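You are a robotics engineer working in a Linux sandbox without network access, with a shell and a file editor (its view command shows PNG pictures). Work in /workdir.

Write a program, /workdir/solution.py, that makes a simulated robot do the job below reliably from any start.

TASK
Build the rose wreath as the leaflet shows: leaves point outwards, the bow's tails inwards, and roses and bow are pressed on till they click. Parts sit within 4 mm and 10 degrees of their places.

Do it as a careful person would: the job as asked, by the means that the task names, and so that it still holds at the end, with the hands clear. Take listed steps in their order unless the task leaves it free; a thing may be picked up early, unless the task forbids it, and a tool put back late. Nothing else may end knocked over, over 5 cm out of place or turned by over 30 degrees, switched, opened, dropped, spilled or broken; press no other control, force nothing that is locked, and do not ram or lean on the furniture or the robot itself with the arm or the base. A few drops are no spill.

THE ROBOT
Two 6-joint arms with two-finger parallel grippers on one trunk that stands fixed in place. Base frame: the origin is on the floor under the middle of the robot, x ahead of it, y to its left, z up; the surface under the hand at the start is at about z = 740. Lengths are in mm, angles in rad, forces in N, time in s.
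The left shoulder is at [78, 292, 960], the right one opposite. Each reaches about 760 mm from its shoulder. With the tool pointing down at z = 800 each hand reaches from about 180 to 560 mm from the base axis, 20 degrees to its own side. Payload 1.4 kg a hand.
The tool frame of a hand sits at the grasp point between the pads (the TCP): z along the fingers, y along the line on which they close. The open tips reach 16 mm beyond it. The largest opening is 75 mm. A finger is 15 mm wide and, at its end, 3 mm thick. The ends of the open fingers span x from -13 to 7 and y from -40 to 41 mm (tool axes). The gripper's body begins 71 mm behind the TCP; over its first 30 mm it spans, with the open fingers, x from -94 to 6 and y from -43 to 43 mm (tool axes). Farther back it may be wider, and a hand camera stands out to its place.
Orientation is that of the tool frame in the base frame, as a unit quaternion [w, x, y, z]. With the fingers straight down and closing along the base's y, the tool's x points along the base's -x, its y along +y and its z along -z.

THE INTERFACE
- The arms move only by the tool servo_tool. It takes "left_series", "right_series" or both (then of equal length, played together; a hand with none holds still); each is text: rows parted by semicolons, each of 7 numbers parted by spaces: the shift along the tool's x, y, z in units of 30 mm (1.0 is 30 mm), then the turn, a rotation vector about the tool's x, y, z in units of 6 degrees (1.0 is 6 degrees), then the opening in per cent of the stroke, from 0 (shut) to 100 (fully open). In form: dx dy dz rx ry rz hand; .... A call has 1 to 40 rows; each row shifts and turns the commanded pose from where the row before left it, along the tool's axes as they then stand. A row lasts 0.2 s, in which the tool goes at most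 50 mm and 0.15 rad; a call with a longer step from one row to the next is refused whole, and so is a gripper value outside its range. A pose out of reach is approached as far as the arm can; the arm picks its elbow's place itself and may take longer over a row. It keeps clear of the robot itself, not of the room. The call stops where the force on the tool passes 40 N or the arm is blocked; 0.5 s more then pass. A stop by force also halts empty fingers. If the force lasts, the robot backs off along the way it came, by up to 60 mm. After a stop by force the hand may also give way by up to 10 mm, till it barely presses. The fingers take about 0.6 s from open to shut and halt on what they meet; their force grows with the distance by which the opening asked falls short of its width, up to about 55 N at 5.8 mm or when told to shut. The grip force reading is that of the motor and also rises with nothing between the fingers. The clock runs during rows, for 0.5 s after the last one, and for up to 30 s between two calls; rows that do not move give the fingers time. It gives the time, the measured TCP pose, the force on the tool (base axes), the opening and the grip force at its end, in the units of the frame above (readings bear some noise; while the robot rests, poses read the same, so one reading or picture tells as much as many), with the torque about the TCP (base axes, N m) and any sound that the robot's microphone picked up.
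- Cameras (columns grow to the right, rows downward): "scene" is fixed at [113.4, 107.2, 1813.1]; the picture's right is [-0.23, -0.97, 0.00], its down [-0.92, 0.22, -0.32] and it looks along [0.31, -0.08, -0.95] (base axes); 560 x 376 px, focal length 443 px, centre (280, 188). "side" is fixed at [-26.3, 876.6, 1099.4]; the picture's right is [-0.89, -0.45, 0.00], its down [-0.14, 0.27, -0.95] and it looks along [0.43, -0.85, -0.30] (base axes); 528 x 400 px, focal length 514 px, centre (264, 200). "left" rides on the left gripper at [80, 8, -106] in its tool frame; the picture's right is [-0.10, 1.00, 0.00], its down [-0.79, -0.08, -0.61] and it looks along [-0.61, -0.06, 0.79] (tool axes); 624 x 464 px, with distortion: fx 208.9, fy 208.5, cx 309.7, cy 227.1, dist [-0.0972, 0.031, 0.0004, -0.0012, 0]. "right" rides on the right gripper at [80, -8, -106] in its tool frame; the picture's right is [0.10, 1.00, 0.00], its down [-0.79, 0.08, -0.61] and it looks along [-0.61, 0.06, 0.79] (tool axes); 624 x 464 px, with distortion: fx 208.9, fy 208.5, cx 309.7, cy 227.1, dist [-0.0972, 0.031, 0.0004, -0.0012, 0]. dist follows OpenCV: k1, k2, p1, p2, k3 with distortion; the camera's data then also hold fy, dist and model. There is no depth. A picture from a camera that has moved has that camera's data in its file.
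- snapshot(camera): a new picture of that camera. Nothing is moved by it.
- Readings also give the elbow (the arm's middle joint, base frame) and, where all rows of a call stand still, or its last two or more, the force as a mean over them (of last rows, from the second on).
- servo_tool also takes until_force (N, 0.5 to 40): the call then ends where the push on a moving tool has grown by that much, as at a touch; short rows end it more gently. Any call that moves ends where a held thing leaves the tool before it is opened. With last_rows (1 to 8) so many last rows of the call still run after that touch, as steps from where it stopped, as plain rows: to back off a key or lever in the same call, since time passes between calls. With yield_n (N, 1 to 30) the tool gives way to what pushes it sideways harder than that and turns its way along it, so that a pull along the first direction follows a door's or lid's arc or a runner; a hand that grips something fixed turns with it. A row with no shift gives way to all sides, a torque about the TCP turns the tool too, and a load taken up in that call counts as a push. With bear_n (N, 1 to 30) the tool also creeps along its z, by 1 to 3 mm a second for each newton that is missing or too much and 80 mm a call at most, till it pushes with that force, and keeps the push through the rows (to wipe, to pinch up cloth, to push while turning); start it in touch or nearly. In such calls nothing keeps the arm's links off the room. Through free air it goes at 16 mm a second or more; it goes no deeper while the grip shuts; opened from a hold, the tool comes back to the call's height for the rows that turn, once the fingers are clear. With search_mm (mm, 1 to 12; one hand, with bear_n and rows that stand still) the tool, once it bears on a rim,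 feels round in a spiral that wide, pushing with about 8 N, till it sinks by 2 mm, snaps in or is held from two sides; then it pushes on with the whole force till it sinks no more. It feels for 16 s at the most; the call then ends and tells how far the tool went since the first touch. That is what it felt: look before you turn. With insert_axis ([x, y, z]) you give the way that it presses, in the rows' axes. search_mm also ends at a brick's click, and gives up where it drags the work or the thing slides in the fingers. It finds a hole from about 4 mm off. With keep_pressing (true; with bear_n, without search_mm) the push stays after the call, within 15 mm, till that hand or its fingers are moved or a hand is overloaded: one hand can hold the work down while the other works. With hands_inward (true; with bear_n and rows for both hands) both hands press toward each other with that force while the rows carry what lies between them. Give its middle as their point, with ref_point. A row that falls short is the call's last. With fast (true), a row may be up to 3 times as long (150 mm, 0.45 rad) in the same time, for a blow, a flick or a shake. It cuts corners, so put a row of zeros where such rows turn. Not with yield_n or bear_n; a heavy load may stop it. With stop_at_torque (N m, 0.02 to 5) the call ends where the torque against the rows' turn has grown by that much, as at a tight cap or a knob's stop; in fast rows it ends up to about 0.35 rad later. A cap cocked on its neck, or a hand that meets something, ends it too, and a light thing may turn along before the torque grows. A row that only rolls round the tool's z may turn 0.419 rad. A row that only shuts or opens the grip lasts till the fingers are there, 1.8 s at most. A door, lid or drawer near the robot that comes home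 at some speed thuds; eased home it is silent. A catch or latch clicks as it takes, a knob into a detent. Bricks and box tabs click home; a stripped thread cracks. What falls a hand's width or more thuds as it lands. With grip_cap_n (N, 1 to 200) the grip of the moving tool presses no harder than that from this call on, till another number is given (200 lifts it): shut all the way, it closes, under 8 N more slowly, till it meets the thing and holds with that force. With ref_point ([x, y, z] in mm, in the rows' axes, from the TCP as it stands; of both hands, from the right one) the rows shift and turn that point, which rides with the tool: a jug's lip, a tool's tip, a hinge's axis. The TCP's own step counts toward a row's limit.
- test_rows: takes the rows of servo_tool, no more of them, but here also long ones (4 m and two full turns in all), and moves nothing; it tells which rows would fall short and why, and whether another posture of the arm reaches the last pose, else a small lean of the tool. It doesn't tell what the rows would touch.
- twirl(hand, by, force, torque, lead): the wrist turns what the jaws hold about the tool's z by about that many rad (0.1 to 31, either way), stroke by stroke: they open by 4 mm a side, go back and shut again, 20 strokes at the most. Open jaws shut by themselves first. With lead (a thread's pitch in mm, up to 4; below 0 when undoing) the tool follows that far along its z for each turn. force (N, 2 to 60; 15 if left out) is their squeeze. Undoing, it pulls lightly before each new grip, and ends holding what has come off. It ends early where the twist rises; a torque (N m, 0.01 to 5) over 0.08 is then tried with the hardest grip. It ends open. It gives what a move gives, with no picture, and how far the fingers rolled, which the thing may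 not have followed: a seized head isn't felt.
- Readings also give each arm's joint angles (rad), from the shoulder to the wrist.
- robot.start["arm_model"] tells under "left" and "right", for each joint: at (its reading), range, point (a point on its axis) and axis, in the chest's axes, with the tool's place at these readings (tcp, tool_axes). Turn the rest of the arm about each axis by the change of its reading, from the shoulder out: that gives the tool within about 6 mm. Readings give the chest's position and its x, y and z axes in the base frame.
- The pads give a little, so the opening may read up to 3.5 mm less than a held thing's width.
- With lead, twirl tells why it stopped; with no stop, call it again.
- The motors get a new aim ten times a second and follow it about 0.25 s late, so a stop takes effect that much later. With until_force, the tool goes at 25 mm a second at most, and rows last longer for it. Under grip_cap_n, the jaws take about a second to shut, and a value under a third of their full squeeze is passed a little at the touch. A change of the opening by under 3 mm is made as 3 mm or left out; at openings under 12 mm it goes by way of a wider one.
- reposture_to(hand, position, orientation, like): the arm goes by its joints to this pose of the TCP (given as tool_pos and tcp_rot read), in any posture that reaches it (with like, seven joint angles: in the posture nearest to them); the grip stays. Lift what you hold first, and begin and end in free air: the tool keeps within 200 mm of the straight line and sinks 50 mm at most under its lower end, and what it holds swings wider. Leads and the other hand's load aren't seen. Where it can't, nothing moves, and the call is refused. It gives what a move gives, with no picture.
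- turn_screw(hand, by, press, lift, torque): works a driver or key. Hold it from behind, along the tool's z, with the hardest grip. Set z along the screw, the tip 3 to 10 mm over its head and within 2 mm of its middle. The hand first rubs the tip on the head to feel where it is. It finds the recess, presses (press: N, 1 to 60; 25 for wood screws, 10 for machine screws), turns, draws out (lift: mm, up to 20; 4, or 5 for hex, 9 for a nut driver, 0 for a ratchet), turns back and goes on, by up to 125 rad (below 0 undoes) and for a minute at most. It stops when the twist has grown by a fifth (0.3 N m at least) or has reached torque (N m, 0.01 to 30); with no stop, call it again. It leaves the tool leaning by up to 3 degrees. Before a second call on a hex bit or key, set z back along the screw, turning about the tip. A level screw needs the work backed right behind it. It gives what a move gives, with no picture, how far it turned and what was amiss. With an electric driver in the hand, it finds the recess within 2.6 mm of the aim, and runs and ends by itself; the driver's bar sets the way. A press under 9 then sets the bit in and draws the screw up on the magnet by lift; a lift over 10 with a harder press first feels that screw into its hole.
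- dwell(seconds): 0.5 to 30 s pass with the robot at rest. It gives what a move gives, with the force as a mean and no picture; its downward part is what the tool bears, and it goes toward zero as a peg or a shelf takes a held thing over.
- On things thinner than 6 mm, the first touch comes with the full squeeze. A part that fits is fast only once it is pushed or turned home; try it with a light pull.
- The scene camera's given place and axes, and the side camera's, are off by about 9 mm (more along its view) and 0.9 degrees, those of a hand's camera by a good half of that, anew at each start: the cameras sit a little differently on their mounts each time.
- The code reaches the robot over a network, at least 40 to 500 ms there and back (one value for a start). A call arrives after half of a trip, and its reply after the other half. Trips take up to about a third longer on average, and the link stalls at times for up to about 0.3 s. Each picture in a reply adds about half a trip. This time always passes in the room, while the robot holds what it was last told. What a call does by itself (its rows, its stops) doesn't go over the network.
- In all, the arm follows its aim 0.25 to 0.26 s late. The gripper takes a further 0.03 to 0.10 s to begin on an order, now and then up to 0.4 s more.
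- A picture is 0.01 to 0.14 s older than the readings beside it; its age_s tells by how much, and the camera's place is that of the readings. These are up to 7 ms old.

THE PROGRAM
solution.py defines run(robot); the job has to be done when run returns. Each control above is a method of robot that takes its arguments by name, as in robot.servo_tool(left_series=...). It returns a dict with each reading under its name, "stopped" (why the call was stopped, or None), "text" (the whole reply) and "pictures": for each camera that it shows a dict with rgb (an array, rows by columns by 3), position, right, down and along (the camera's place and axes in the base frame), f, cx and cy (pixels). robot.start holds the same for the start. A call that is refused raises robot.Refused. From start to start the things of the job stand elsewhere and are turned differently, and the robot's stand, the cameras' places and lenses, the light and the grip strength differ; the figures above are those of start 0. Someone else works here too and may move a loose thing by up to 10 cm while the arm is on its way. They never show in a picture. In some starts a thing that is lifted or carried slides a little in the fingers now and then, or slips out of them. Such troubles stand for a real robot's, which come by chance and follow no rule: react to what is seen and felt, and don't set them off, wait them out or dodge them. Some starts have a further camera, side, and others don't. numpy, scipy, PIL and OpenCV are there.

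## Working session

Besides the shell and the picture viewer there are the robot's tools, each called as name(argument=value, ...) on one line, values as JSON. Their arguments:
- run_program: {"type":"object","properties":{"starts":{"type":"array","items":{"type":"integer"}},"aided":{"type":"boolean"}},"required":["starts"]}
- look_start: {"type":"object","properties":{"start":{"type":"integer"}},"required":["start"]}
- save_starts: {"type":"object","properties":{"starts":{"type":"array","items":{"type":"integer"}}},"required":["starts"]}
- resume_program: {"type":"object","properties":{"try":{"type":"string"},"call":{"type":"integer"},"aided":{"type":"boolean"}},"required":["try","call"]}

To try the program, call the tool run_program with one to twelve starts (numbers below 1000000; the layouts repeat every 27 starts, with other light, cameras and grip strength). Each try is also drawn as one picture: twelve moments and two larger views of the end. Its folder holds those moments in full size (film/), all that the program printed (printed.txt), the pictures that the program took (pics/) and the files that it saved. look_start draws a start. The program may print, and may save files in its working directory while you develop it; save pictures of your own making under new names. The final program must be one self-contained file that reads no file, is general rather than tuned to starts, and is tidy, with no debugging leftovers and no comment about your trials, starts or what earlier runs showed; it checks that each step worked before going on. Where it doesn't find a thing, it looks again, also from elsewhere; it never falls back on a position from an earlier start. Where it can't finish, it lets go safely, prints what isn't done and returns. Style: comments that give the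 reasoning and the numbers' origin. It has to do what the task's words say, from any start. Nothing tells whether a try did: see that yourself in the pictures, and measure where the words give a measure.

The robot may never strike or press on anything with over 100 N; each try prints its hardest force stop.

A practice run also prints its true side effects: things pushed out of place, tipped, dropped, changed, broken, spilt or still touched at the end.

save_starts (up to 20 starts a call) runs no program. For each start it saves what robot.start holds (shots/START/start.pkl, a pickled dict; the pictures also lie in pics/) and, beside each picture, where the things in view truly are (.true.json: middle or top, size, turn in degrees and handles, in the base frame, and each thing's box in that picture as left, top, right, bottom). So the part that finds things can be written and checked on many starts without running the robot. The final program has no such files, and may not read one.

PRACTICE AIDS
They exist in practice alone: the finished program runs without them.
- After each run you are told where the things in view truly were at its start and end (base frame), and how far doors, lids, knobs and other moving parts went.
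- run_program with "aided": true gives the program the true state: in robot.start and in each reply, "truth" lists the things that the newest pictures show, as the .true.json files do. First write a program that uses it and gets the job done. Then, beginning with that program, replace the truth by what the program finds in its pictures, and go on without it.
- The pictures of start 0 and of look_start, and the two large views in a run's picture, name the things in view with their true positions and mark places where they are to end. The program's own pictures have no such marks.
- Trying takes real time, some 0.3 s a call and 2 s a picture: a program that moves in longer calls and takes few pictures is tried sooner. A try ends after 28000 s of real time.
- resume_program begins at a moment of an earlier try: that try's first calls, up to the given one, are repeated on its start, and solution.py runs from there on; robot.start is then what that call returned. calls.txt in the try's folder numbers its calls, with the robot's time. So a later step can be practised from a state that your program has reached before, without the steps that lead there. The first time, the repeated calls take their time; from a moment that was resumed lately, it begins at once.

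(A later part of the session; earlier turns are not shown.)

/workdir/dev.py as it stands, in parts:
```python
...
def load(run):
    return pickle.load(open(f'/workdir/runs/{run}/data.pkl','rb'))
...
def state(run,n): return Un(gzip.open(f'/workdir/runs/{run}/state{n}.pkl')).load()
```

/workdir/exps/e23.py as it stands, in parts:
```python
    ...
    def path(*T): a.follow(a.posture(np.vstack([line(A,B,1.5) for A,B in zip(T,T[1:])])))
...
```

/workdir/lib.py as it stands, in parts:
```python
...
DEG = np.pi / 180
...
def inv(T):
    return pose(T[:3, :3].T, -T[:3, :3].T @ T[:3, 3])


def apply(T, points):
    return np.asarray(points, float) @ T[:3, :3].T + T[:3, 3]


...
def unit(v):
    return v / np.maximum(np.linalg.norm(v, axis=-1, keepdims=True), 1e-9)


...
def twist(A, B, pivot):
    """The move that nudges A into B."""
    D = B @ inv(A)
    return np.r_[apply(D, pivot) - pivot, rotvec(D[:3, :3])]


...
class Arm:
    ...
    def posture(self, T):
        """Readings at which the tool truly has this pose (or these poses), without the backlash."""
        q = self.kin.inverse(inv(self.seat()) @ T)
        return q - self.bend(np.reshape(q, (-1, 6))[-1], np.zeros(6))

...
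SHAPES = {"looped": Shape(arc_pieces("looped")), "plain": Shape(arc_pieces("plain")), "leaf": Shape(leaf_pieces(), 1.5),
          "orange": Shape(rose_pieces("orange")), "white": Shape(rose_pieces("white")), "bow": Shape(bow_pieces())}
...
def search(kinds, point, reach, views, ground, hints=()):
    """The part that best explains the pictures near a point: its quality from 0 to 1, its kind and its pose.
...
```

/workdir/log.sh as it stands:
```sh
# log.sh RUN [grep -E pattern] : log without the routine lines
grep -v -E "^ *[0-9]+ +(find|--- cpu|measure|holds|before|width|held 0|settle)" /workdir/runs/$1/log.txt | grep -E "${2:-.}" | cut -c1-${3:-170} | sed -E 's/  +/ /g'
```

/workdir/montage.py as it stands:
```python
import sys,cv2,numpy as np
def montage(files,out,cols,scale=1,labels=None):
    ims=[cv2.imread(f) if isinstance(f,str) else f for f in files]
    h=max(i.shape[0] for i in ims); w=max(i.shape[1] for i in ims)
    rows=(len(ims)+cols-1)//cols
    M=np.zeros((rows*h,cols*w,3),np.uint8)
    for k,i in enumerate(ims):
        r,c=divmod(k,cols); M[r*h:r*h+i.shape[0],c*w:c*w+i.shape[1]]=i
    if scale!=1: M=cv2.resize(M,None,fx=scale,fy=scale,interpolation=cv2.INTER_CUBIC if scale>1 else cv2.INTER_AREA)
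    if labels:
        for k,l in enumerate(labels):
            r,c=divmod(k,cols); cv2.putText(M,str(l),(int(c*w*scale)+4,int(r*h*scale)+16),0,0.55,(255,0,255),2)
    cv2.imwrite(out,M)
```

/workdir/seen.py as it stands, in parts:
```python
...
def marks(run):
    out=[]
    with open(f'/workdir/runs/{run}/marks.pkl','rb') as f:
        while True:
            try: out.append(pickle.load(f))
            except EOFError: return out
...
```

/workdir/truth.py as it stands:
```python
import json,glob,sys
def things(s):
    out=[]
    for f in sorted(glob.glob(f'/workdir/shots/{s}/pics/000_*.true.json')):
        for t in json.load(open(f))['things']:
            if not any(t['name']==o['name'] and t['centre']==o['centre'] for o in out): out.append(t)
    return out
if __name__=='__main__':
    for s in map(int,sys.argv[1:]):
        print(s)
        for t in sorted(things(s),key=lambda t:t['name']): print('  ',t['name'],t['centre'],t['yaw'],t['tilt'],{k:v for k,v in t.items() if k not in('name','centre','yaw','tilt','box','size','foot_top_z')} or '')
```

```bash
cd /workdir && export OMP_NUM_THREADS=1 && awk '$1>=1198 && $1<=1270' runs/048_start1/log.txt | cut -c1-200 | sed -E 's/  +/ /g' | head -40; python3 seen.py 048_start1 80 1198-1250 4
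```

```text
1198 held 29 [ 0.4 -0.3 0.3 3. 2.4 0.1] [55.] [127.]
1198 --- cpu 137 real 1246 mem 519
1198 BRING 0.9 seat (2, 0) [346. 76.6 777.3] lean 19 room 0.40
1201 witness 1.8 0.0 265.0 [-0.2 0.9 0.5] own [ 0.2 -0. 1. ]
1203 measure [-0.1 -0.2 -0.4 0.1 2.2 -0. ] [37. 72.] [46. 96.] ring 0.89 [ 2.5 -1.6 0.4] [ 2.5 -0.9 0.2] [ 2. -1. 0.3] [ 2.2 -0.5 0.2]
1209 measure [-0.2 -0. 0.3 0.5 1.3 0. ] [ 0. 89.] [ 17. 108.] ring 0.88 [-1.7 1.6 0.3] [-2. 1.3 0.4] [-1.4 1.3 0.2] [-1.6 0.9 0.4]
1215 settle [-2. 2. -6. 4. -2. 3.] [ -6. 31. -27. 16. -12. 6.] [-2.4 -5.8 0.9]
1216 settle [ 3. -2. 7. -8. -1. 1.] [ -3. 28. -15. 8. -13. 4.] [-2.2 -5.5 1.1]
1217 settle [ 2. -1. 8. -8. -2. 2.] [ 3. -13. 12. -10. -9. 5.] [ 1.3 3.5 -0.7]
1218 settle [ 1. 0. -2. -3. -1. 3.] [ 4. -12. 8. -11. -9. 8.] [ 1.4 4.5 -0.3]
1219 peg over [ 0.5 -1.2 10.1]
1220 peg down [ 0.8 -0.4 8.5] [-0.3 -0.2 4.9]
1227 measure [-0. 0. 0.1 0.3 0.7 0. ] [ 1. 91.] [ 15. 106.] ring 0.90 [ 0.1 -0.4 0.2] [ 0.1 -0.4 0.1] [ 0. -0.4 0.2] [ 0.1 -0.3 0.1]
1232 peg over [ 0.1 -0.1 10. ]
1233 peg down [-1.4 1.1 6.5] [-0.3 0.3 3.8]
1237 measure [0. 0. 0.1 0.2 0.5 0. ] [ 1. 96.] [ 16. 111.] ring 0.90 [-0.5 0.2 -0.3] [-0.4 -0.2 -0.3] [-0.2 -0.2 -0.3] [-0.5 -0.6 -0.3]
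1243 settle [ 1. 2. -6. 5. -0. 2.] [ 10. 25. -10. 8. -4. -7.] [ 0.2 -1.3 1.2]
1244 settle [ 0. 2. -8. 6. -0. 3.] [ 10. 27. -19. 15. -4. -4.] [-0.5 -3.9 1.1]
1245 settle [ 0. -5. 6. -12. -1. 1.] [ 5. 23. -12. 2. -5. -7.] [-1.7 -5.9 1.2]
1246 settle [ 1. -3. 3. -6. -1. 2.] [ 5. -13. 8. -6. -6. -6.] [ 1.4 3.9 -0.6]
1247 peg over [-0.6 -0.6 9.4]
1248 peg down [ 0. -0.5 7.7] [-1.2 0.5 4. ]
1255 measure [ 0. -0. 0. 0.1 0.4 0. ] [ 4. 112.] [ 21. 131.] ring 0.89 [ 0.7 -0.6 -0.1] [-0.1 -1.5 -0.2] [ 1.4 -1.7 -0.1] [ 0.7 -2.4 -0.2]
1261 settle [ 0. 3. -1. -2. -4. -1.] [ -4. 25. -9. -8. -18. -7.] [-1.8 -3.4 1.5]
1262 settle [ 1. 2. 0. -2. -4. -2.] [ -4. 28. -10. -8. -21. -8.] [-2.1 -3.6 1.5]
1263 settle [ 1. 2. -2. 3. -3. -1.] [ -4. 30. -13. -5. -22. -4.] [-1.6 -3.8 1.3]
1264 peg over [ 0.1 -1.2 10. ]
1265 peg down [ 0.8 -1.4 9.3] [-1. 0. 4.3]
```

View /workdir/tmp/seen.png

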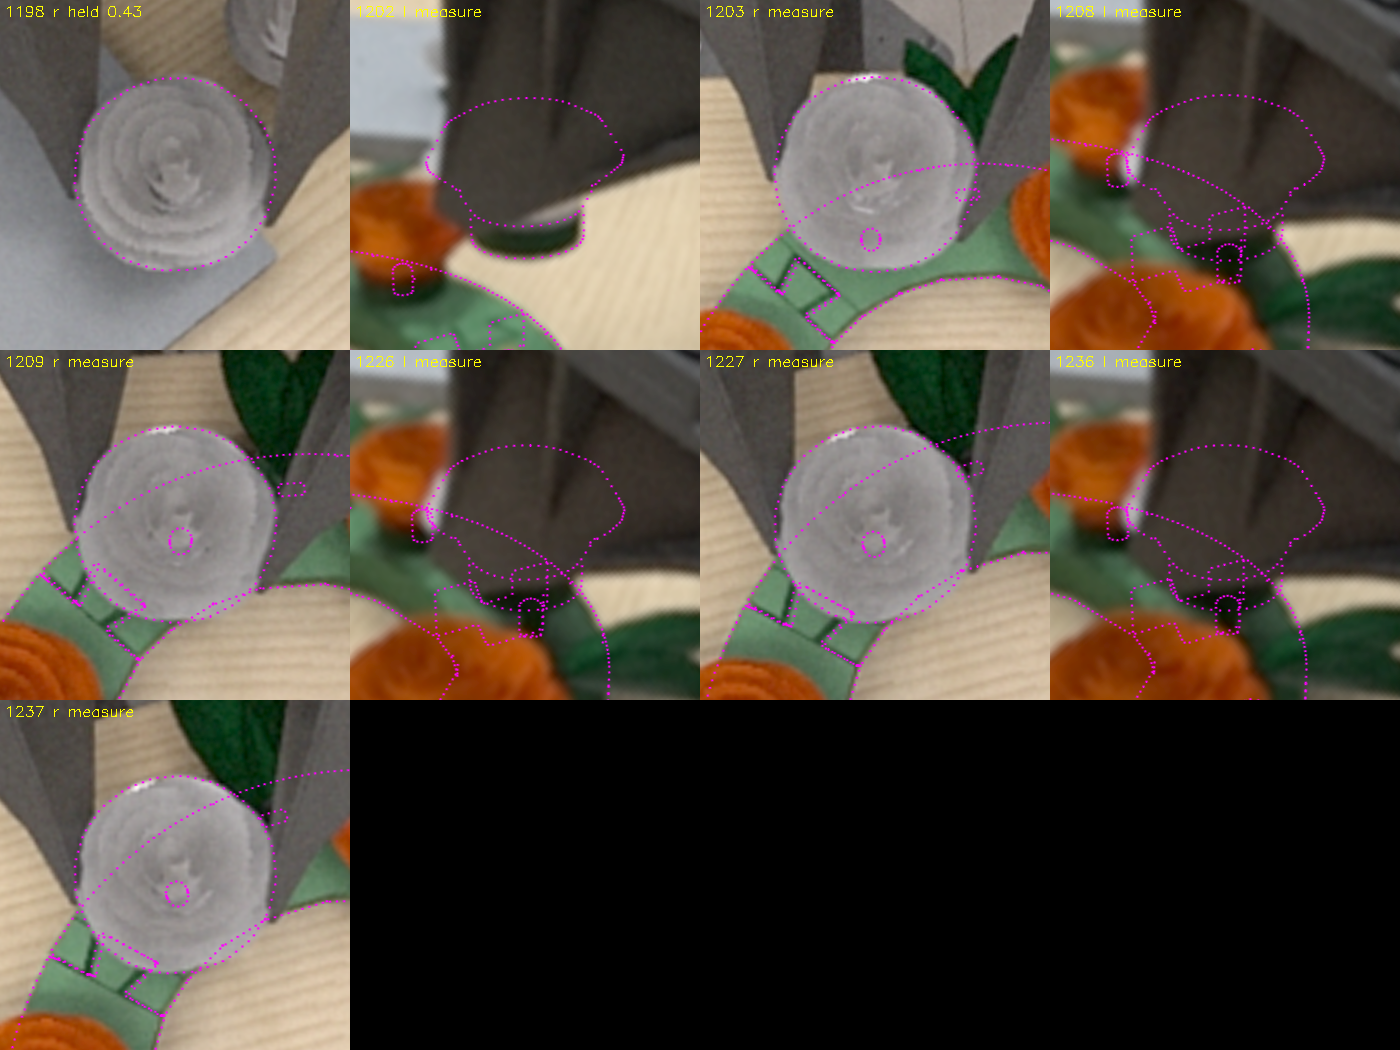

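```bash
cd /workdir && ./log.sh 048_start5 "FETCH|plan|BRING|SETBACK|!!|held" 150 | sed -n 14,60p; python3 truth.py 5 | cut -c1-110
```

```text
 174 FETCH plain [601.3 357.8 758.8] tilt 15
 178 plan 2.2 left grip 3 cost 1.6 lean 30 room 0.23 at [601.3 357.7 759.1]
 188 BRING 0.4 seat (1, 0) [315.6 42.5 760.4] lean 37 room 0.80
 216 FETCH plain [413.2 393.5 765.5] tilt 0
 229 SETBACK the plain arc is not where it was
 229 FETCH plain [402.4 435.4 765.4] tilt 0
 233 plan 2.4 left grip 2 cost 0.6 lean 0 room 0.16 at [402.5 434.7 765.2]
 242 BRING 0.8 seat (3, 0) [453. 96.6 758.2] lean 1 room 0.29
 300 FETCH plain [478.9 374.5 765.5] tilt 0
 304 plan 0.3 left grip 0 cost 0.2 lean 8 room 0.20 at [478.6 373.5 765.4]
 313 BRING 0.0 seat (2, 0) [434.9 -31.8 759.9] lean 8 room 0.28
 385 FETCH leaf [ 690.1 -340.4 741.7] tilt 33
 395 plan 9.7 right grip 0 cost 2.6 lean 50 room 0.14 at [ 689.4 -338.8 740.7]
 409 held 29 [ 3.9 4.2 1.4 6.3 4.5 -0.6] [74.] [155.]
 409 BRING 6.0 seat None [ 482.1 -137.5 774.4] lean 48 room 0.33
 413 !! ['stopped in row 1 (right hand): the held thing left the tool; the commanded pose is now the measured one']
 413 SETBACK stopped in row 1 (right hand): the held thing left the tool; the commanded pose is now the measured one
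 419 FETCH leaf [ 477.9 -139.5 754.9] tilt 33
 423 plan 0.6 right grip 0 cost 0.1 lean 4 room 0.40 at [ 478.6 -139.3 755.9]
 433 BRING 0.5 seat (0, -1) [389.1 146.6 777.8] lean 29 room 0.23
 460 FETCH leaf [ 586.2 -241.2 741.6] tilt 33
 465 SETBACK no grasp for the leaf
 465 FETCH leaf [ 487. -212.9 758. ] tilt 3
 469 plan 13.2 right grip 0 cost 0.6 lean 27 room 0.69 at [ 485.7 -212.7 758.5]
 478 BRING 12.4 seat None [619.6 -93. 768.8] lean 18 room 0.18
 487 FETCH leaf [629.4 -81.6 751.3] tilt 38
 491 plan 5.7 right grip 0 cost 2.6 lean 16 room 0.00 at [630.9 -80.9 741.5]
 510 SETBACK the leaf was not gripped well
 510 FETCH leaf [657.6 -82.1 748.1] tilt 38
 550 SETBACK the leaf is not where it was
 550 FETCH leaf [ 586.2 -240.8 741.2] tilt 33
 555 SETBACK no grasp for the leaf
 555 FETCH leaf [ 569.9 -136.4 747. ] tilt 15
 559 plan 8.5 right grip 0 cost 2.6 lean 10 room 0.09 at [ 568.7 -138.7 747.9]
 579 held 20 [-0.1 1.1 -2.5 -1.1 6.4 11. ] [94.] [170.]
 579 BRING 5.3 seat None [ 472.7 -194.5 776.8] lean 31 room 0.36
 588 FETCH leaf [ 476.4 -180.5 756.4] tilt 34
 593 plan 0.6 right grip 0 cost 0.2 lean 18 room 0.53 at [ 476.6 -182.5 755.3]
 602 BRING 0.2 seat (0, -1) [300.1 93.6 781.5] lean 13 room 0.32
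 634 FETCH leaf [315.7 242.1 745.5] tilt 34
 645 plan 0.5 left grip 0 cost 0.1 lean 10 room 0.58 at [314.6 240.9 742.4]
 654 BRING 0.4 seat (3, -1) [487.9 94.2 777.8] lean 22 room 0.42
 757 FETCH leaf [ 586. -241.2 741.2] tilt 33
 763 SETBACK no grasp for the leaf
 763 FETCH leaf [ 586. -241.2 741.3] tilt 34
 767 SETBACK no grasp for the leaf
 767 FETCH leaf [ 586. -240.9 740.9] tilt 33
5
   leaf sprig [294.0, 4.0, 742.0] 113.0 34 
   leaf sprig [477.0, -210.0, 759.0] 0.0 3 
   leaf sprig [577.0, -237.0, 742.0] -73.0 34 
   leaf sprig [558.0, -134.0, 749.0] 150.0 18 
   leaf sprig [681.0, -336.0, 742.0] 55.0 34 
   looped wreath arc [561.0, 70.0, 751.0] 78.0 0 
   plain wreath arc [588.0, 358.0, 758.0] -112.0 16 
   plain wreath arc [466.0, 374.0, 765.0] -106.0 0 
   plain wreath arc [400.0, 393.0, 765.0] -106.0 0 
   satin bow [395.0, 133.0, 754.0] 129.0 0 
   wreath rose [275.0, -107.0, 756.0] 115.0 0 
   wreath rose [327.0, -233.0, 770.0] 68.0 0 
   wreath rose [383.0, -152.0, 770.0] 85.0 0 
   wreath rose [385.0, -369.0, 756.0] 24.0 0 
   wreath rose [456.0, -369.0, 756.0] -30.0 0 
   wreath rose [394.0, -16.0, 756.0] 28.0 0 
```

```bash
cd /workdir && export OMP_NUM_THREADS=1 && awk '$1>=385 && $1<=560' runs/048_start5/log.txt | grep -E "width|before|held|find" | cut -c1-150 | sed -E 's/  +/ /g' | head -30; python3 seen.py 048_start5 130 385-410,460-512 5
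```

```text
 398 before [0.4 0.1 0.5] [58.] [165.]
 407 width 35.0 37.2 [-2. -0.5 -0.4]
 409 held 29 [ 3.9 4.2 1.4 6.3 4.5 -0.6] [74.] [155.]
 413 !! ['stopped in row 1 (right hand): the held thing left the tool; the commanded pose is now the measured one']
 413 SETBACK stopped in row 1 (right hand): the held thing left the tool; the commanded pose is now the measured one
 426 before [-0.4 0.2 -0.4] [160.] [188.]
 431 width 36.5 37.2 [-0.6 -0.6 0.9]
 433 held 0 [-0.2 0.1 -0.7 -0.9 0.1 0.8] [141.] [169.]
 471 before [ 0.2 -0.5 -0.3] [147.] [184.]
 476 width 36.2 37.2 [-0.4 0.2 -0.5]
 478 held 0 [ 0.4 -0.2 -0.5 -0.4 0.8 0.8] [155.] [172.]
 494 before [ 0.1 0.6 -0.3] [171.] [189.]
 508 width 2.5 37.2 [ 9.8 21.9 -17.4]
 523 find None [410 65] heat 0.69 quality 0.00 [(0.11, 'l', 136), (0.08, 'l', 36), (0.12, 'l', 118), (0.08, 'l', 38), (0.15, 'l', 10), (0.05, 'l',
 523 find None [350 190] heat 0.61 quality 0.00 [(0.11, 'l', 136), (0.08, 'l', 36), (0.12, 'l', 118), (0.08, 'l', 38), (0.15, 'l', 10), (0.05, 'l',
 523 find None [500 -25] heat 0.55 quality 0.00 [(0.11, 'l', 136), (0.08, 'l', 36), (0.12, 'l', 118), (0.08, 'l', 38), (0.15, 'l', 10), (0.05, 'l',
 523 find None [385 75] heat 0.38 quality 0.00 [(0.11, 'l', 136), (0.08, 'l', 36), (0.12, 'l', 118), (0.08, 'l', 38), (0.15, 'l', 10), (0.05, 'l',
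 530 find leaf [410 65] heat 0.69 quality 0.07 close [(0.0, 'l', 59), (0.0, 'l', 21), (0.01, 'l', 134), (0.0, 'l', 54), (0.07, 'l', 93)]
 536 find leaf [350 190] heat 0.61 quality 0.03 close [(0.0, 'l', 82), (0.03, 'l', 52), (0.0, 'l', 17), (0.0, 'l', 81), (0.0, 'l', 50)]
 543 find leaf [500 -25] heat 0.55 quality 0.00 close [(0.0, 'l', 67), (0.0, 'l', 107), (0.0, 'l', 6), (0.0, 'l', 61), (0.0, 'l', 138)]
 550 find leaf [385 75] heat 0.38 quality 0.00 close [(0.0, 'l', 100), (0.0, 'l', 57), (0.0, 'l', 144), (0.0, 'l', 88), (0.0, 'l', 8)]
```

View /workdir/tmp/seen.png

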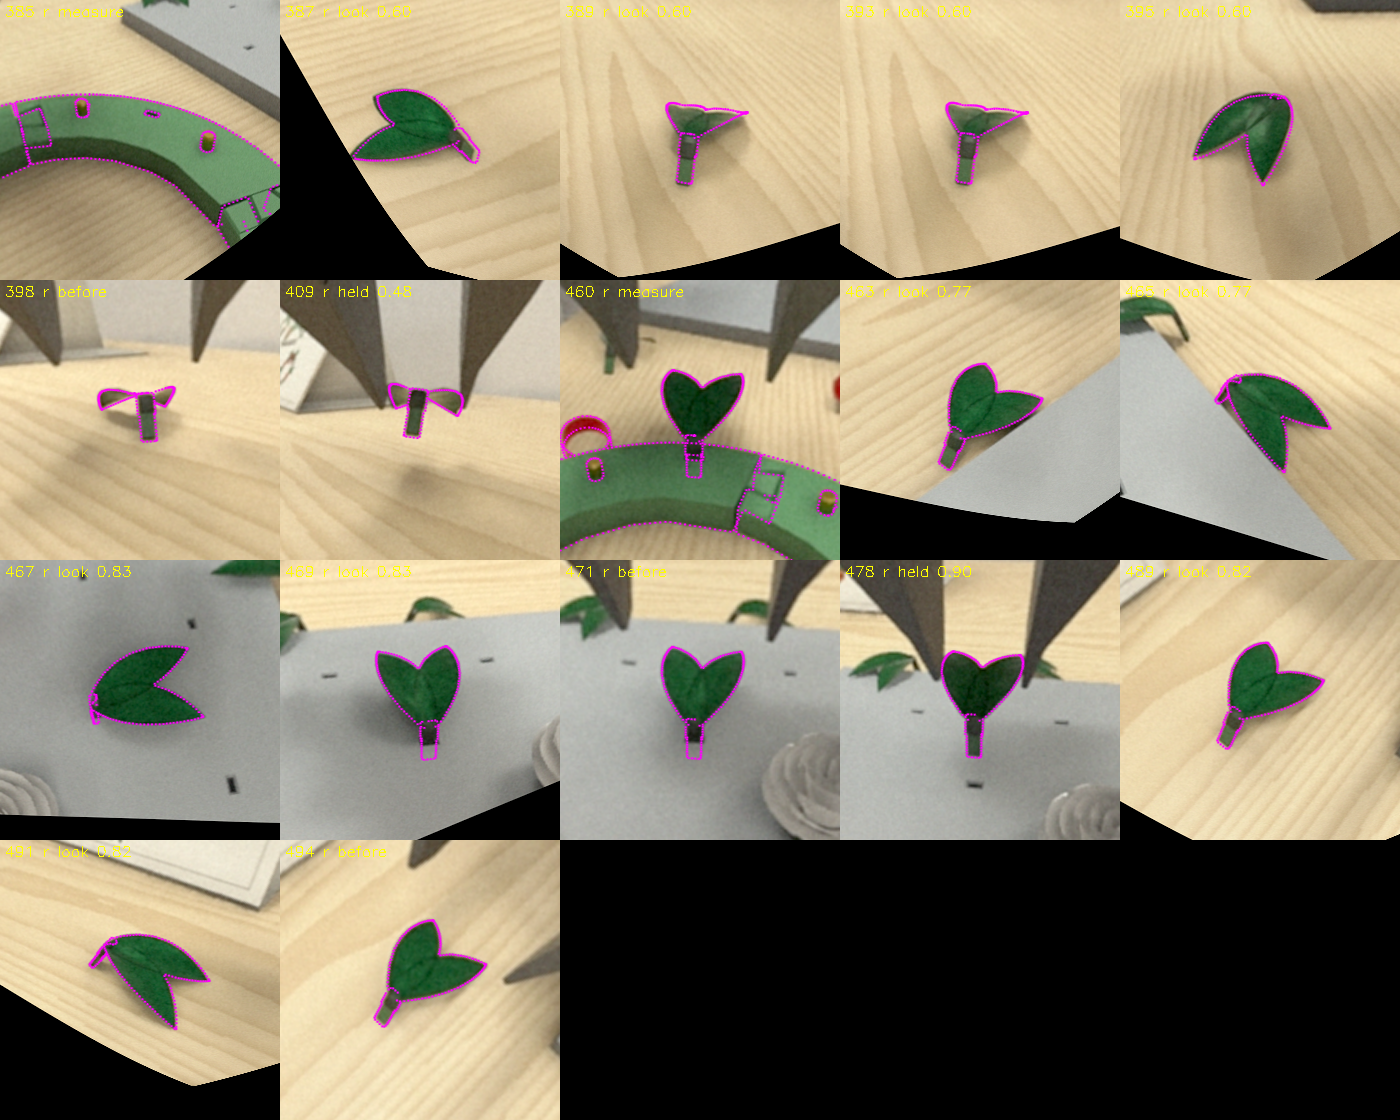

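```bash
cd /workdir && export OMP_NUM_THREADS=1 && awk '$1>=491 && $1<=510' runs/048_start5/log.txt | cut -c1-170 | sed -E 's/  +/ /g' | head -20; sed -n '493,497p' runs/048_start5/calls.txt | cut -c1-200; cat > tmp/t.py <<'E'
from seen import *
b=state('048_start5',487)
arm=b.bench.arms[1]
print(arm.kin.low,arm.kin.high)
p=b.part; print(p.kind,p.middle)
for l in marks('048_start5'):
    if l['call']==494: print(l['T'].round(2)); print(arm.posture(l['T']@inv(arm.eye)).round(2))
E
python3 -c "import sys; sys.path.insert(0,'.'); exec(open('tmp/t.py').read())"; sed -n 1,200p dev.py | grep -n "^def " 
```

```text
 491 plan 5.7 right grip 0 cost 2.6 lean 16 room 0.00 at [630.9 -80.9 741.5]
 494 before [ 0.1 0.6 -0.3] [171.] [189.]
 501 settle [-1. 1. 11. -1. 2. -2.] [ 5. -15. 36. -20. -5. 7.] [ 0.8 0.3 -0.2]
 502 settle [-1. 3. 6. -2. 2. -2.] [ 5. -14. 31. -10. -5. 8.] [ 6.6 1. -0. ]
 503 settle [-2. -1. 10. -6. 2. -3.] [ 4. 10. 35. -12. -5. 7.] [2.1 0.3 1.4]
 504 settle [-2. -4. 14. -7. 2. -3.] [ 4. 7. 39. -19. -5. 6.] [-4. -0.8 1.1]
 508 width 2.5 37.2 [ 9.8 21.9 -17.4]
 510 SETBACK the leaf was not gripped well
 510 --- cpu 89 real 553 mem 519
 510 FETCH leaf [657.6 -82.1 748.1] tilt 38
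493 1052.2 s servo_tool
494 1052.5 s snapshot
495 1054.6 s servo_tool
496 1056.4 s servo_tool
497 1058.1 s servo_tool
[-2.58 -1.54  0.03 -1.54  0.03 -2.06] [3.02 2.06 3.05 1.54 3.11 2.06]
leaf [629.43 -81.55 751.27]
[[  0.98  -0.1    0.19 585.41]
 [ -0.    -0.89  -0.46 -33.73]
 [  0.22   0.45  -0.87 925.58]
 [  0.     0.     0.     1.  ]]
[0.24 1.23 0.68 1.   1.43 1.89]
6:def load(run):
8:def bgr(rgb): return np.ascontiguousarray(rgb[...,::-1])
9:def KD(p): return np.array([[p['f'],0,p['cx']],[0,p.get('fy',p['f']),p['cy']],[0,0,1]]),np.array(p.get('dist',[0]*5),float)
10:def camT(p):
12:def proj(p,X,T=None):
15:def zoom(p,X,size,W=400,T=None,ret=False):
27:def box_dir(p,box,T=None):
31:def gamma(im,g=0.6): return (255*(im/255.)**g).astype(np.uint8)
35:def state(run,n): return Un(gzip.open(f'/workdir/runs/{run}/state{n}.pkl')).load()
```

```bash
cd /workdir && cat truth.py; python3 - <<'E'
import json,glob
f=sorted(glob.glob('shots/5/pics/*scene.true.json'))[0]
d=json.load(open(f))
d=d if isinstance(d,list) else d.get('things',d)
for x in d[:40]:
    if 'leaf sprig' in str(x): print(x)
E
ls runs | tail -22 | tr '\n' ' '
```

```text
import json,glob,sys
def things(s):
    out=[]
    for f in sorted(glob.glob(f'/workdir/shots/{s}/pics/000_*.true.json')):
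        for t in json.load(open(f))['things']:
            if not any(t['name']==o['name'] and t['centre']==o['centre'] for o in out): out.append(t)
    return out
if __name__=='__main__':
    for s in map(int,sys.argv[1:]):
        print(s)
        for t in sorted(things(s),key=lambda t:t['name']): print('  ',t['name'],t['centre'],t['yaw'],t['tilt'],{k:v for k,v in t.items() if k not in('name','centre','yaw','tilt','box','size','foot_top_z')} or '')
{'name': 'leaf sprig', 'centre': [294.0, 4.0, 742.0], 'size': [47.0, 38.0, 32.0], 'yaw': 113.0, 'tilt': 34, 'foot_top_z': [716.0, 768.0], 'box': [295, 185, 307, 201]}
{'name': 'leaf sprig', 'centre': [477.0, -210.0, 759.0], 'size': [47.0, 38.0, 32.0], 'yaw': 0.0, 'tilt': 3, 'foot_top_z': [742.0, 776.0], 'box': [307, 103, 320, 118]}
{'name': 'leaf sprig', 'centre': [577.0, -237.0, 742.0], 'size': [47.0, 38.0, 32.0], 'yaw': -73.0, 'tilt': 34, 'foot_top_z': [716.0, 768.0], 'box': [297, 81, 309, 95]}
{'name': 'leaf sprig', 'centre': [558.0, -134.0, 749.0], 'size': [47.0, 38.0, 32.0], 'yaw': 150.0, 'tilt': 18, 'foot_top_z': [726.0, 771.0], 'box': [278, 104, 289, 118]}
{'name': 'leaf sprig', 'centre': [681.0, -336.0, 742.0], 'size': [47.0, 38.0, 32.0], 'yaw': 55.0, 'tilt': 34, 'foot_top_z': [716.0, 768.0], 'box': [295, 44, 310, 56]}
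033_start0 034_start0 035_start0 036_start0 036_start1 036_start2 037_start0 038_start0 039_start0 040_start0 041_start0 042_start0 043_start0 044_start0 045_start0 046_start0 047_start0 048_start1 048_start3 048_start5 048_start7 048_start9 
```

```bash
cd /workdir && export OMP_NUM_THREADS=1 && grep -n -E "FETCH leaf.*tilt [0-9]$" runs/048_start*/log.txt runs/04[0-7]*/log.txt | cut -c1-100; n=$(grep -E "FETCH leaf.*tilt [0-9]$" runs/048_start3/log.txt | head -1 | awk '{print $1}'); awk -v n=$n '$1>=n && $1<=n+30' runs/048_start3/log.txt | cut -c1-150 | sed -E 's/  +/ /g' | head -14
```

```text
runs/048_start1/log.txt:149: 385 FETCH leaf [ 525.1 -224.4  758.6] tilt 2
runs/048_start3/log.txt:324: 795 FETCH leaf [ 466.5 -324.1  758.5] tilt 3
runs/048_start5/log.txt:185: 465 FETCH leaf [ 487.  -212.9  758. ] tilt 3
runs/048_start9/log.txt:231: 575 FETCH leaf [ 475.4 -314.6  758.3] tilt 3
runs/043_start0/log.txt:123: 857 FETCH leaf [ 466.  -159.8  758.4] tilt 3
runs/043_start0/log.txt:175: 956 FETCH leaf [500.2  35.2 758.3] tilt 1
runs/045_start0/log.txt:112:1489 FETCH leaf [391.7 192.5 759.4] tilt 2
 795 measure [-1. -0.3 -0.9 -1.5 -2.9 0.3] [105. 181.] [161. 195.] ring 0.69 [-0.3 -0.7 0.4] [-0.2 -0.6 0.3] [-0.1 -0.5 0.3] [-0.1 -0.3 0.3]
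 795 holds leaf 0 [ 0.6 -1.1 1.3] [ 0.2 1.6 -0.7]
 795 --- cpu 91 real 898 mem 512
 795 FETCH leaf [ 466.5 -324.1 758.5] tilt 3
 801 plan 0.8 right grip 0 cost 0.0 lean 27 room 0.75 at [ 467.8 -322.9 758.5]
 804 before [-0.3 -1.3 -0.3] [153.] [195.]
 809 width 36.4 37.2 [-1. 1.1 -0.1]
 811 held 0 [-0. -0.1 0.3 0.4 0.2 0.4] [123.] [180.]
 811 --- cpu 94 real 914 mem 512
 811 BRING 0.5 seat (3, -1) [400.2 146.2 776. ] lean 30 room 0.22
 815 witness 1.3 0.0 265.0 [-0.7 0.5 0.6] own [-0. -0.9 0.4]
 817 measure [-0. 1.2 -0.1 2.3 0.1 1.1] [ 11. 155.] [ 52. 180.] ring 0.89 [ 0.3 -0.2 -0.7] [ 0.6 1. -0.5] [-0.4 0.6 -0.4] [-0.2 1.8 -0.3]
 824 settle [-0. 1. 1. 5. -1. 4.] [ 5. 21. 10. 24. 5. 6.] [-1.3 -1.7 1.5]
 825 settle [-0. 1. 1. 5. -1. 6.] [ 5. 16. 11. 23. 6. 8.] [-1.7 -2.2 1.1]
```

```bash
cd /workdir && export OMP_NUM_THREADS=1 && cat > tmp/t.py <<'E'
from seen import *
import re,glob
for run in sorted(os.path.basename(r) for r in glob.glob('runs/04[3-9]*')):
    try: M={}; [M.setdefault(l['call'],l) for l in marks(run) if l['tag']=='measure']
    except FileNotFoundError: continue
    L=[l for l in open(f'runs/{run}/log.txt')]
    cur=None;out=[]
    for i,l in enumerate(L):
        w=l.split()
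        if 'BRING' in l: cur=dict(n=0,bring=l,ok=False)
        if 'leaf over' in l:
            if cur['n']==0:
                c=max(k for k in M if k<=int(w[0])); m=M[c]; T=m['items'][0][1]
                cur['own']=unit(apply(inv(T),m['T'][:3,3])); 
                cur['wit']=unit(apply(inv(T),M[c-1]['T'][:3,3])) if c-1 in M else None
                out.append(cur); cur['call']=c
            cur['n']+=1
        if 'holds leaf' in l and cur: cur['ok']=True
        if 'SETBACK' in l or 'FETCH' in l: cur=None
    for c in out: print(run[:3]+run[9:],c['call'],c['n'],'ok' if c['ok'] else 'FAIL',c['own'].round(1),None if c['wit'] is None else c['wit'].round(1),re.search('lean.*',c['bring'])[0])
E
python3 -c "import sys; sys.path.insert(0,'.'); exec(open('tmp/t.py').read())" | sed -E 's/  +/ /g'
```

```text
0430 557 2 ok [ 0.6 -0. 0.8] [-0. 1. 0.3] lean 2 room 0.74
0430 660 10 FAIL [0.4 0. 0.9] [0.1 1. 0.2] lean 21 room 0.23
0430 889 4 ok [-0.8 -0. 0.6] [0.1 1. 0.2] lean 29 room 0.10
0430 994 1 ok [-0.8 0.1 0.6] [-0. -0.8 0.6] lean 29 room 0.55
0430 1041 1 ok [-0.6 0.1 0.8] [ 0.2 -1. 0.2] lean 14 room 0.37
0430 1096 1 ok [ 0.5 -0. 0.9] [-0.4 -0.8 0.5] lean 6 room 0.65
0481 362 1 ok [0.7 0.1 0.7] [ 0.1 -1. 0.2] lean 8 room 0.24
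0481 434 1 ok [0.7 0.1 0.7] [-0.6 0.2 0.8] lean 8 room 0.31
0481 525 10 FAIL [ 0.7 -0.1 0.7] [-0.6 -0.3 0.8] lean 10 room 0.61
0481 693 1 ok [ 0.7 -0.1 0.7] [-0.6 0. 0.8] lean 7 room 0.59
0481 768 1 ok [-0.6 0. 0.8] [ 0.1 -1. 0.3] lean 15 room 0.32
0481 807 1 ok [-0.6 0. 0.8] [ 0.4 -0.6 0.7] lean 15 room 0.17
0483 472 10 FAIL [-0.7 -0.1 0.7] [0.8 0.4 0.4] lean 21 room 0.19
0483 728 1 ok [-0.8 -0.1 0.6] None lean 31 room 0.22
0483 772 1 ok [0.3 0. 0.9] [ 0.5 -0.8 0.1] lean 21 room 0.26
0483 830 6 ok [-0.8 -0. 0.6] [0.7 0.4 0.5] lean 30 room 0.22
0483 1617 1 ok [0.4 0. 0.9] [-0.5 0.7 0.5] lean 15 room 0.28
0485 443 1 ok [-0.8 -0.1 0.6] [0.7 0.5 0.5] lean 29 room 0.23
0485 612 1 ok [0.5 0.1 0.9] [ 0.4 -0.9 0.1] lean 13 room 0.32
0485 665 4 ok [-0.7 0.1 0.7] [ 0.2 -1. 0.2] lean 22 room 0.42
0489 546 1 ok [0.5 0.1 0.9] [ 0.2 -1. 0.1] lean 6 room 0.42
0489 603 1 ok [-0.6 -0.1 0.8] [-0.1 0.9 0.3] lean 15 room 0.16
0489 681 1 ok [ 0.4 -0. 0.9] [-0.6 -0.6 0.4] lean 12 room 0.54
0489 739 2 ok [-0.8 -0.1 0.6] [0.5 0.5 0.6] lean 29 room 0.22
0489 817 1 ok [0.4 0. 0.9] [-0.4 0.8 0.5] lean 14 room 0.37
```

```bash
cd /workdir && export OMP_NUM_THREADS=1 && cat > tmp/t.py <<'E'
from seen import *
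import re,glob
rows=[]
for run in sorted(os.path.basename(r) for r in glob.glob('runs/04[4-9]*')):
    try: M={}; [M.setdefault(l['call'],l) for l in marks(run) if l['tag']=='measure']
    except FileNotFoundError: continue
    L=[l for l in open(f'runs/{run}/log.txt')]
    for i,l in enumerate(L):
        if 'witness' in l:
            ms=[x for x in L[i:i+14] if ' measure ' in x][:2]
            if len(ms)<2: continue
            a,b=[M[int(x.split()[0])] for x in ms]
            k,T=b['items'][0]
            if k=='plain': continue
            P=T[:3,3].copy(); P[2]=754
            j=1+np.argmin([np.linalg.norm(apply(t,SHAPES[kk].middle)-P) for kk,t in b['items'][1:]])
            d=twist(a['items'][j][1],b['items'][j][1],P)
            own=unit(b['T'][:3,3]-P); h=unit(np.r_[own[:2],0])
            print(run[:3]+run[9:],b['call'],b['cam'][0],k,d[:3].round(1),'rot %.1f'%(d[5]/DEG),'toward cam %.1f'%(d[:3]@h),'own %.2f'%own[2], 'z %.1f'%(b['items'][j][1][2,3]-740))
E
python3 -c "import sys; sys.path.insert(0,'.'); exec(open('tmp/t.py').read())" | sed -E 's/  +/ /g' | grep -v leaf
```

```text
0440 1147 r orange [-0.8 0.4 -0.1] rot 0.0 toward cam 0.8 own 0.88 z -0.2
0440 1190 l orange [1. 0.1 0.2] rot 0.1 toward cam -1.0 own 0.89 z 0.2
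0440 1235 l orange [0.4 0.5 0.5] rot -0.0 toward cam -0.3 own 0.58 z -0.1
0440 1270 r white [-0.2 -0.7 -0. ] rot 0.1 toward cam 0.3 own 0.89 z 0.2
0450 1316 r white [-0.3 0.7 0.3] rot 0.1 toward cam 0.1 own 0.83 z 0.4
0450 1401 r white [1.3 1.2 1.4] rot -0.2 toward cam -1.7 own 0.68 z 1.6
0450 1459 l bow [ 0. -0.2 0.1] rot -0.2 toward cam -0.0 own 0.69 z -0.3
0481 860 r orange [-0. 0.8 1.4] rot 0.1 toward cam 0.5 own 0.88 z 0.8
0481 916 r orange [-2.1 1.7 1.3] rot 0.3 toward cam -1.6 own 0.68 z 0.7
0481 1064 r orange [ 0.3 -0.3 0.1] rot 0.0 toward cam -0.2 own 0.69 z 0.2
0481 1153 l orange [ 0.8 0.2 -0.4] rot -0.0 toward cam -0.8 own 0.87 z -0.4
0481 1209 r white [-1.5 0.9 0.3] rot 0.2 toward cam -1.6 own 0.98 z 0.4
0481 1347 r white [ 0.5 -0. 0.9] rot 0.0 toward cam 0.5 own 0.99 z 0.6
0481 1515 r white [-0.6 0.3 0.5] rot 0.0 toward cam -0.6 own 0.66 z 0.4
0481 1674 l white [-0.7 -0.2 0.2] rot -0.2 toward cam 0.7 own 0.36 z -0.2
0481 1726 r white [-0.3 -0.2 0.6] rot -0.2 toward cam 0.3 own 0.77 z 0.5
0481 1773 l bow [0.4 0.4 0.3] rot 0.1 toward cam -0.3 own 0.97 z 0.3
0489 896 r orange [0.3 0.7 0.3] rot 0.1 toward cam -0.5 own 0.94 z 1.0
0489 954 r orange [-1.3 0.6 -0.4] rot 0.2 toward cam 1.0 own 0.91 z 0.1
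0489 992 r orange [-0. 0.1 0.1] rot -0.0 toward cam 0.1 own 0.99 z 0.2
0489 1079 r white [ 0.1 -0. 0.4] rot 0.1 toward cam -0.1 own 0.87 z 0.7
0489 1126 r white [ 0.9 -1. 0.5] rot 0.2 toward cam -0.5 own 0.87 z 0.8
0489 1264 r white [ 0.2 -0.3 0.2] rot -0.2 toward cam -0.0 own 0.77 z 0.7
0489 1327 l bow [-0.4 -0.4 0.5] rot -0.3 toward cam 0.3 own 0.68 z 0.5
```

```bash
cd /workdir && export OMP_NUM_THREADS=1 && awk '$1>=902 && $1<=965' runs/048_start1/log.txt | cut -c1-200 | sed -E 's/  +/ /g' | head -30; python3 seen.py 048_start1 150 903-934 3
```

```text
 902 held 0 [-0. -0.3 0.7 3.2 0. -0. ] [149.] [175.]
 902 --- cpu 115 real 976 mem 519
 902 BRING 0.1 seat (2, 0) [351.8 140.1 775.9] lean 19 room 0.24
 905 witness 1.3 0.0 320.0 [-0.4 0.7 0.5] own [-0.1 -0.7 0.7]
 907 measure [-0. 0.3 -0.2 -0.5 -0.3 -0.2] [ 32. 145.] [ 57. 177.] ring 0.82 [ 1.6 -2. 0.2] [ 2.4 -1.1 0.2] [ 0.9 -1.1 -0.1] [ 1.7 -0.7 -0.1]
 916 measure [ 0.1 0. -0.1 0.1 -0.2 -0. ] [ 18. 105.] [ 50. 177.] ring 0.71 [-1.8 2.1 1.1] [-2.4 1.8 1.3] [-1.3 1.5 1.1] [-2. 1.7 1.3]
 922 settle [ 0. 1. 2. -4. 1. -2.] [ -0. 22. -4. -10. 5. 3.] [-3.5 -5.3 0.7]
 923 peg over [-0.1 0.1 10.6]
 924 peg down [0.9 1.6 6.7] [ 0.3 -0.5 2.5]
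 929 measure [ 0. -0. -0.1 -0.4 0. 0. ] [ 17. 108.] [ 50. 177.] ring 0.82 [-0.4 0.8 -0.4] [-0.2 0.6 -0.4] [-0.4 1. -0.4] [-0.2 0.5 -0.4]
 935 settle [ 0. -1. 6. 0. 1. -1.] [ 1. -14. 19. 2. 5. 3.] [ 2.7 4.1 -0.8]
 936 settle [ 0. 0. -9. 4. 0. -2.] [ 1. -12. 7. 7. 4. 2.] [ 3.4 5.2 -0.5]
 937 settle [ 0. -0. -7. 2. -1. -2.] [ 0. -13. -11. 9. 2. 3.] [-1.3 -2. -1.4]
 938 settle [ 0. 0. 5. -0. -1. -3.] [ 1. -12. -5. 8. 3. 1.] [ 0.5 0.4 -1.2]
 939 peg over [ 0.8 1. 11.2]
 940 peg down [1. 0.9 6.6] [-1.1 -0.5 2.5]
 947 settle [-0. 3. -8. -1. -1. -0.] [ 4. 15. -16. 4. -6. 2.] [-3.1 -5.2 -0.5]
 948 settle [-1. 3. 10. 2. -2. -1.] [ 4. 21. -6. 7. -7. 1.] [-3.9 -7. 0.1]
 949 settle [-1. 4. -0. 3. -1. -1.] [ 4. 27. 1. 10. -6. 1.] [0.7 0.2 1.4]
 950 settle [-0. 3. -0. 3. -2. -0.] [-1. 32. 1. 14. -7. 2.] [-0. -0.5 1.5]
 953 measure [ 0. 0. 0.1 0.5 -0.2 -0. ] [ 18. 107.] [ 51. 175.] ring 0.83 [ 0.3 -0.2 0.2] [ 0.4 -0.1 0.1] [ 0.2 -0.1 0.1] [ 0.3 -0.1 0.1]
 959 settle [ 0. -2. 12. -5. 0. -1.] [ -0. -20. 6. -0. -7. 1.] [-1.7 -3. -1.6]
 960 settle [ 0. -1. 11. -4. -0. -1.] [ 0. -23. 16. -9. -7. 1.] [ 3.1 4.7 -1.1]
 961 settle [-0. 0. 2. 3. -0. -1.] [ -0. -21. 16. -5. -6. 0.] [ 2.4 3.3 -0.9]
 962 settle [-0. -2. -1. -2. -1. -1.] [ -0. -19. 14. 4. -7. -0.] [ 3.7 5.9 -0.1]
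 963 peg over [-1.5 -0.8 8.2]
 964 peg down [-0.5 1.5 6.4] [ 0.5 -0.9 2.8]
```

View /workdir/tmp/seen.png

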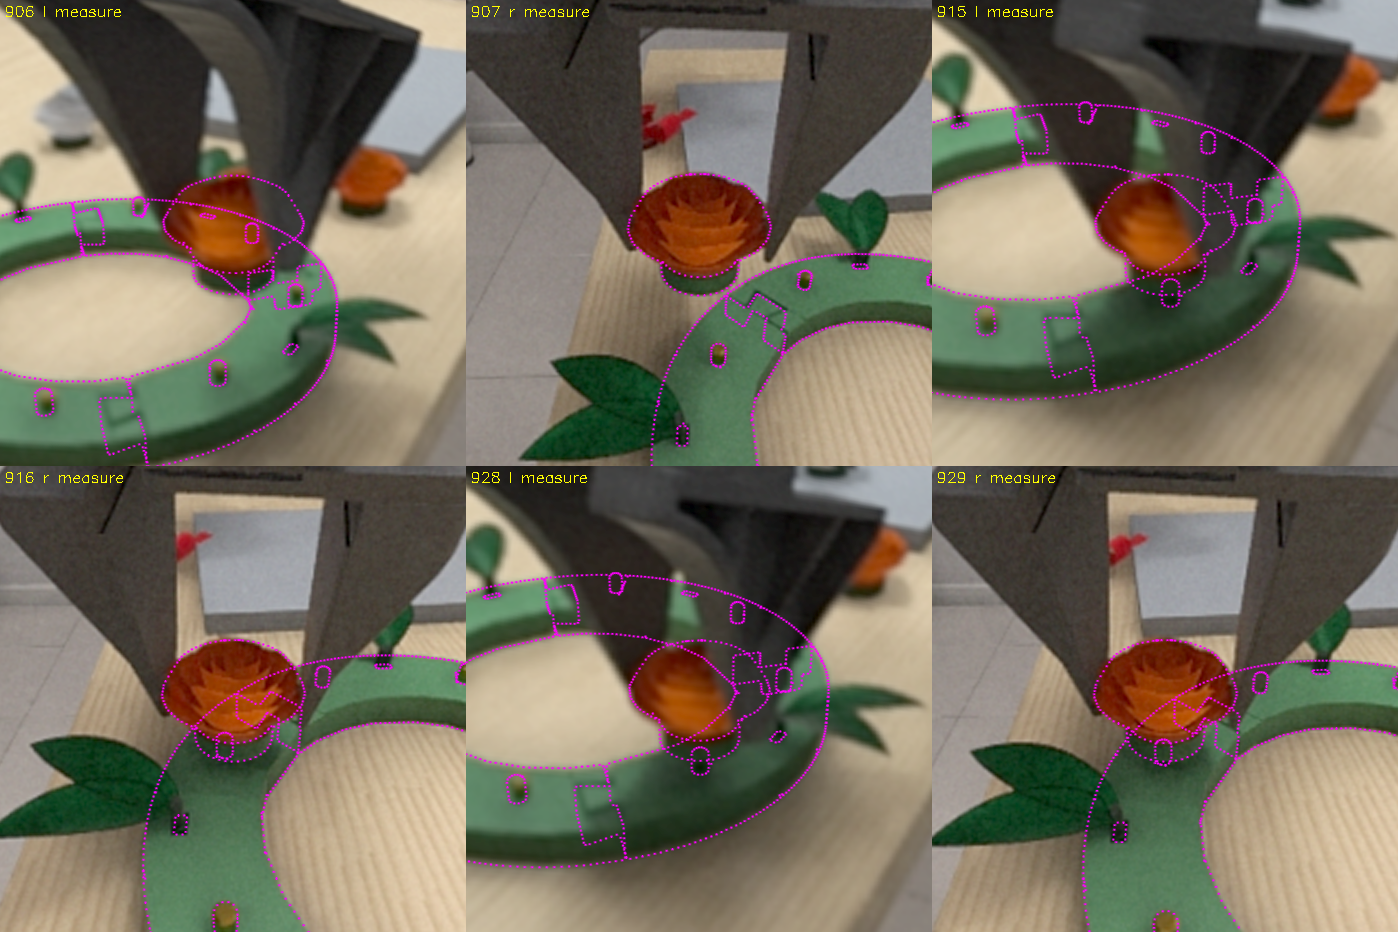

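```bash
cd /workdir && ./log.sh 048_start9 "FETCH|plan|BRING|SETBACK|!!" 120 | sed -n 1,48p; grep -B1 "has been moved" runs/048_start[19]/log.txt | cut -c1-120 | sed -E 's/  +/ /g'
```

```text
 51 FETCH leaf [ 448.7 -104.9 741.6] tilt 33
 55 plan 4.4 right grip 0 cost 0.2 lean 3 room 0.26 at [ 448.5 -105.8 740.3]
 64 BRING 10.3 seat None [ 539.2 -121.4 761.3] lean 6 room 0.25
 71 FETCH white [370.8 -90.6 755.1] tilt 1
 76 plan 3.8 right grip 0 cost 0.0 lean 3 room 0.38 at [370.7 -91.8 754.8]
 85 BRING 3.8 seat None [ 467.6 -147.8 766.2] lean 2 room 0.24
 92 FETCH looped [559.1 26. 750.3] tilt 1
 115 SETBACK the looped arc is not where it was
 115 FETCH looped [559. 24.6 752.1] tilt 1
 143 SETBACK the looped arc is not where it was
 143 FETCH looped [486.5 42.4 750.3] tilt 0
 147 plan 0.8 left grip 2 cost 0.8 lean 7 room 0.28 at [486.1 42. 750.2]
 158 BRING 0.8 seat (0, 0) [464.5 57.9 759.6] lean 6 room 0.31
 170 FETCH plain [532.6 256.6 765.4] tilt 1
 174 plan 0.3 left grip 0 cost 0.2 lean 0 room 0.20 at [525.1 267.4 765.2]
 186 BRING 0.0 seat (1, 0) [387.5 116.4 759.8] lean 1 room 0.53
 205 FETCH plain [369.2 277.4 765.7] tilt 1
 212 plan 0.3 left grip 0 cost 0.2 lean 7 room 0.68 at [368.9 276.6 765.2]
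 221 BRING 0.0 seat (3, 0) [388.7 -44. 760.7] lean 7 room 0.29
 266 FETCH plain [390.5 106.3 750.4] tilt 0
 271 plan 0.9 right grip 0 cost 0.6 lean 23 room 0.22 at [390.1 105.2 750.9]
 288 BRING 0.3 seat (1, 0) [384.8 119.8 761.2] lean 22 room 0.18
 342 FETCH plain [436.2 264.6 765.8] tilt 1
 349 plan 0.3 left grip 0 cost 0.2 lean 1 room 0.59 at [436.2 263. 765.3]
 351 SETBACK no free way for the left arm
 351 FETCH plain [436.2 263. 765.3] tilt 1
 357 plan 0.3 left grip 0 cost 0.2 lean 0 room 0.60 at [435.1 264.7 765.7]
 358 SETBACK no free way for the left arm
 358 FETCH plain [435.1 264.7 765.7] tilt 0
 364 plan 0.3 left grip 0 cost 0.2 lean 0 room 0.60 at [435.7 264. 765.4]
 365 SETBACK no free way for the left arm
 365 FETCH plain [435.7 264. 765.4] tilt 0
 371 plan 0.3 left grip 0 cost 0.2 lean 0 room 0.60 at [435.4 264.3 765.4]
 372 SETBACK no free way for the left arm
 372 FETCH plain [435.4 264.3 765.4] tilt 0
 378 plan 0.3 left grip 0 cost 0.2 lean 0 room 0.60 at [435.9 263.8 765.5]
 379 SETBACK no free way for the left arm
 379 FETCH plain [435.9 263.8 765.5] tilt 0
 385 plan 0.3 left grip 0 cost 0.2 lean 0 room 0.60 at [435.4 264.3 765.5]
 386 SETBACK no free way for the left arm
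 386 FETCH plain [435.4 264.3 765.5] tilt 0
 392 plan 0.3 left grip 0 cost 0.2 lean 0 room 0.60 at [435.9 263.8 765.1]
 393 SETBACK no free way for the left arm
 393 FETCH plain [435.9 263.8 765.1] tilt 0
 401 plan 0.3 left grip 0 cost 0.2 lean 0 room 0.59 at [436.3 263.9 765.3]
 409 BRING 0.8 seat (2, 0) [307.1 36.9 758.6] lean 1 room 0.59
 515 FETCH leaf [ 560.1 -368.6 747.6] tilt 15
 520 plan 1.6 right grip 0 cost 0.6 lean 11 room 0.24 at [ 559.6 -368.2 749.3]
runs/048_start1/log.txt-1474 before [-0.3 0.6 0.1] [43.] [161.]
runs/048_start1/log.txt:1474 SETBACK the white rose has been moved
--
runs/048_start1/log.txt-1486 before [0.5 0.2 0.1] [47.] [161.]
runs/048_start1/log.txt:1486 SETBACK the white rose has been moved
--
runs/048_start9/log.txt-1039 before [0.4 0.7 0.3] [43.] [169.]
runs/048_start9/log.txt:1039 SETBACK the white rose has been moved
--
runs/048_start9/log.txt-1051 before [-0.7 0.8 -0.1] [44.] [170.]
runs/048_start9/log.txt:1051 SETBACK the white rose has been moved
```

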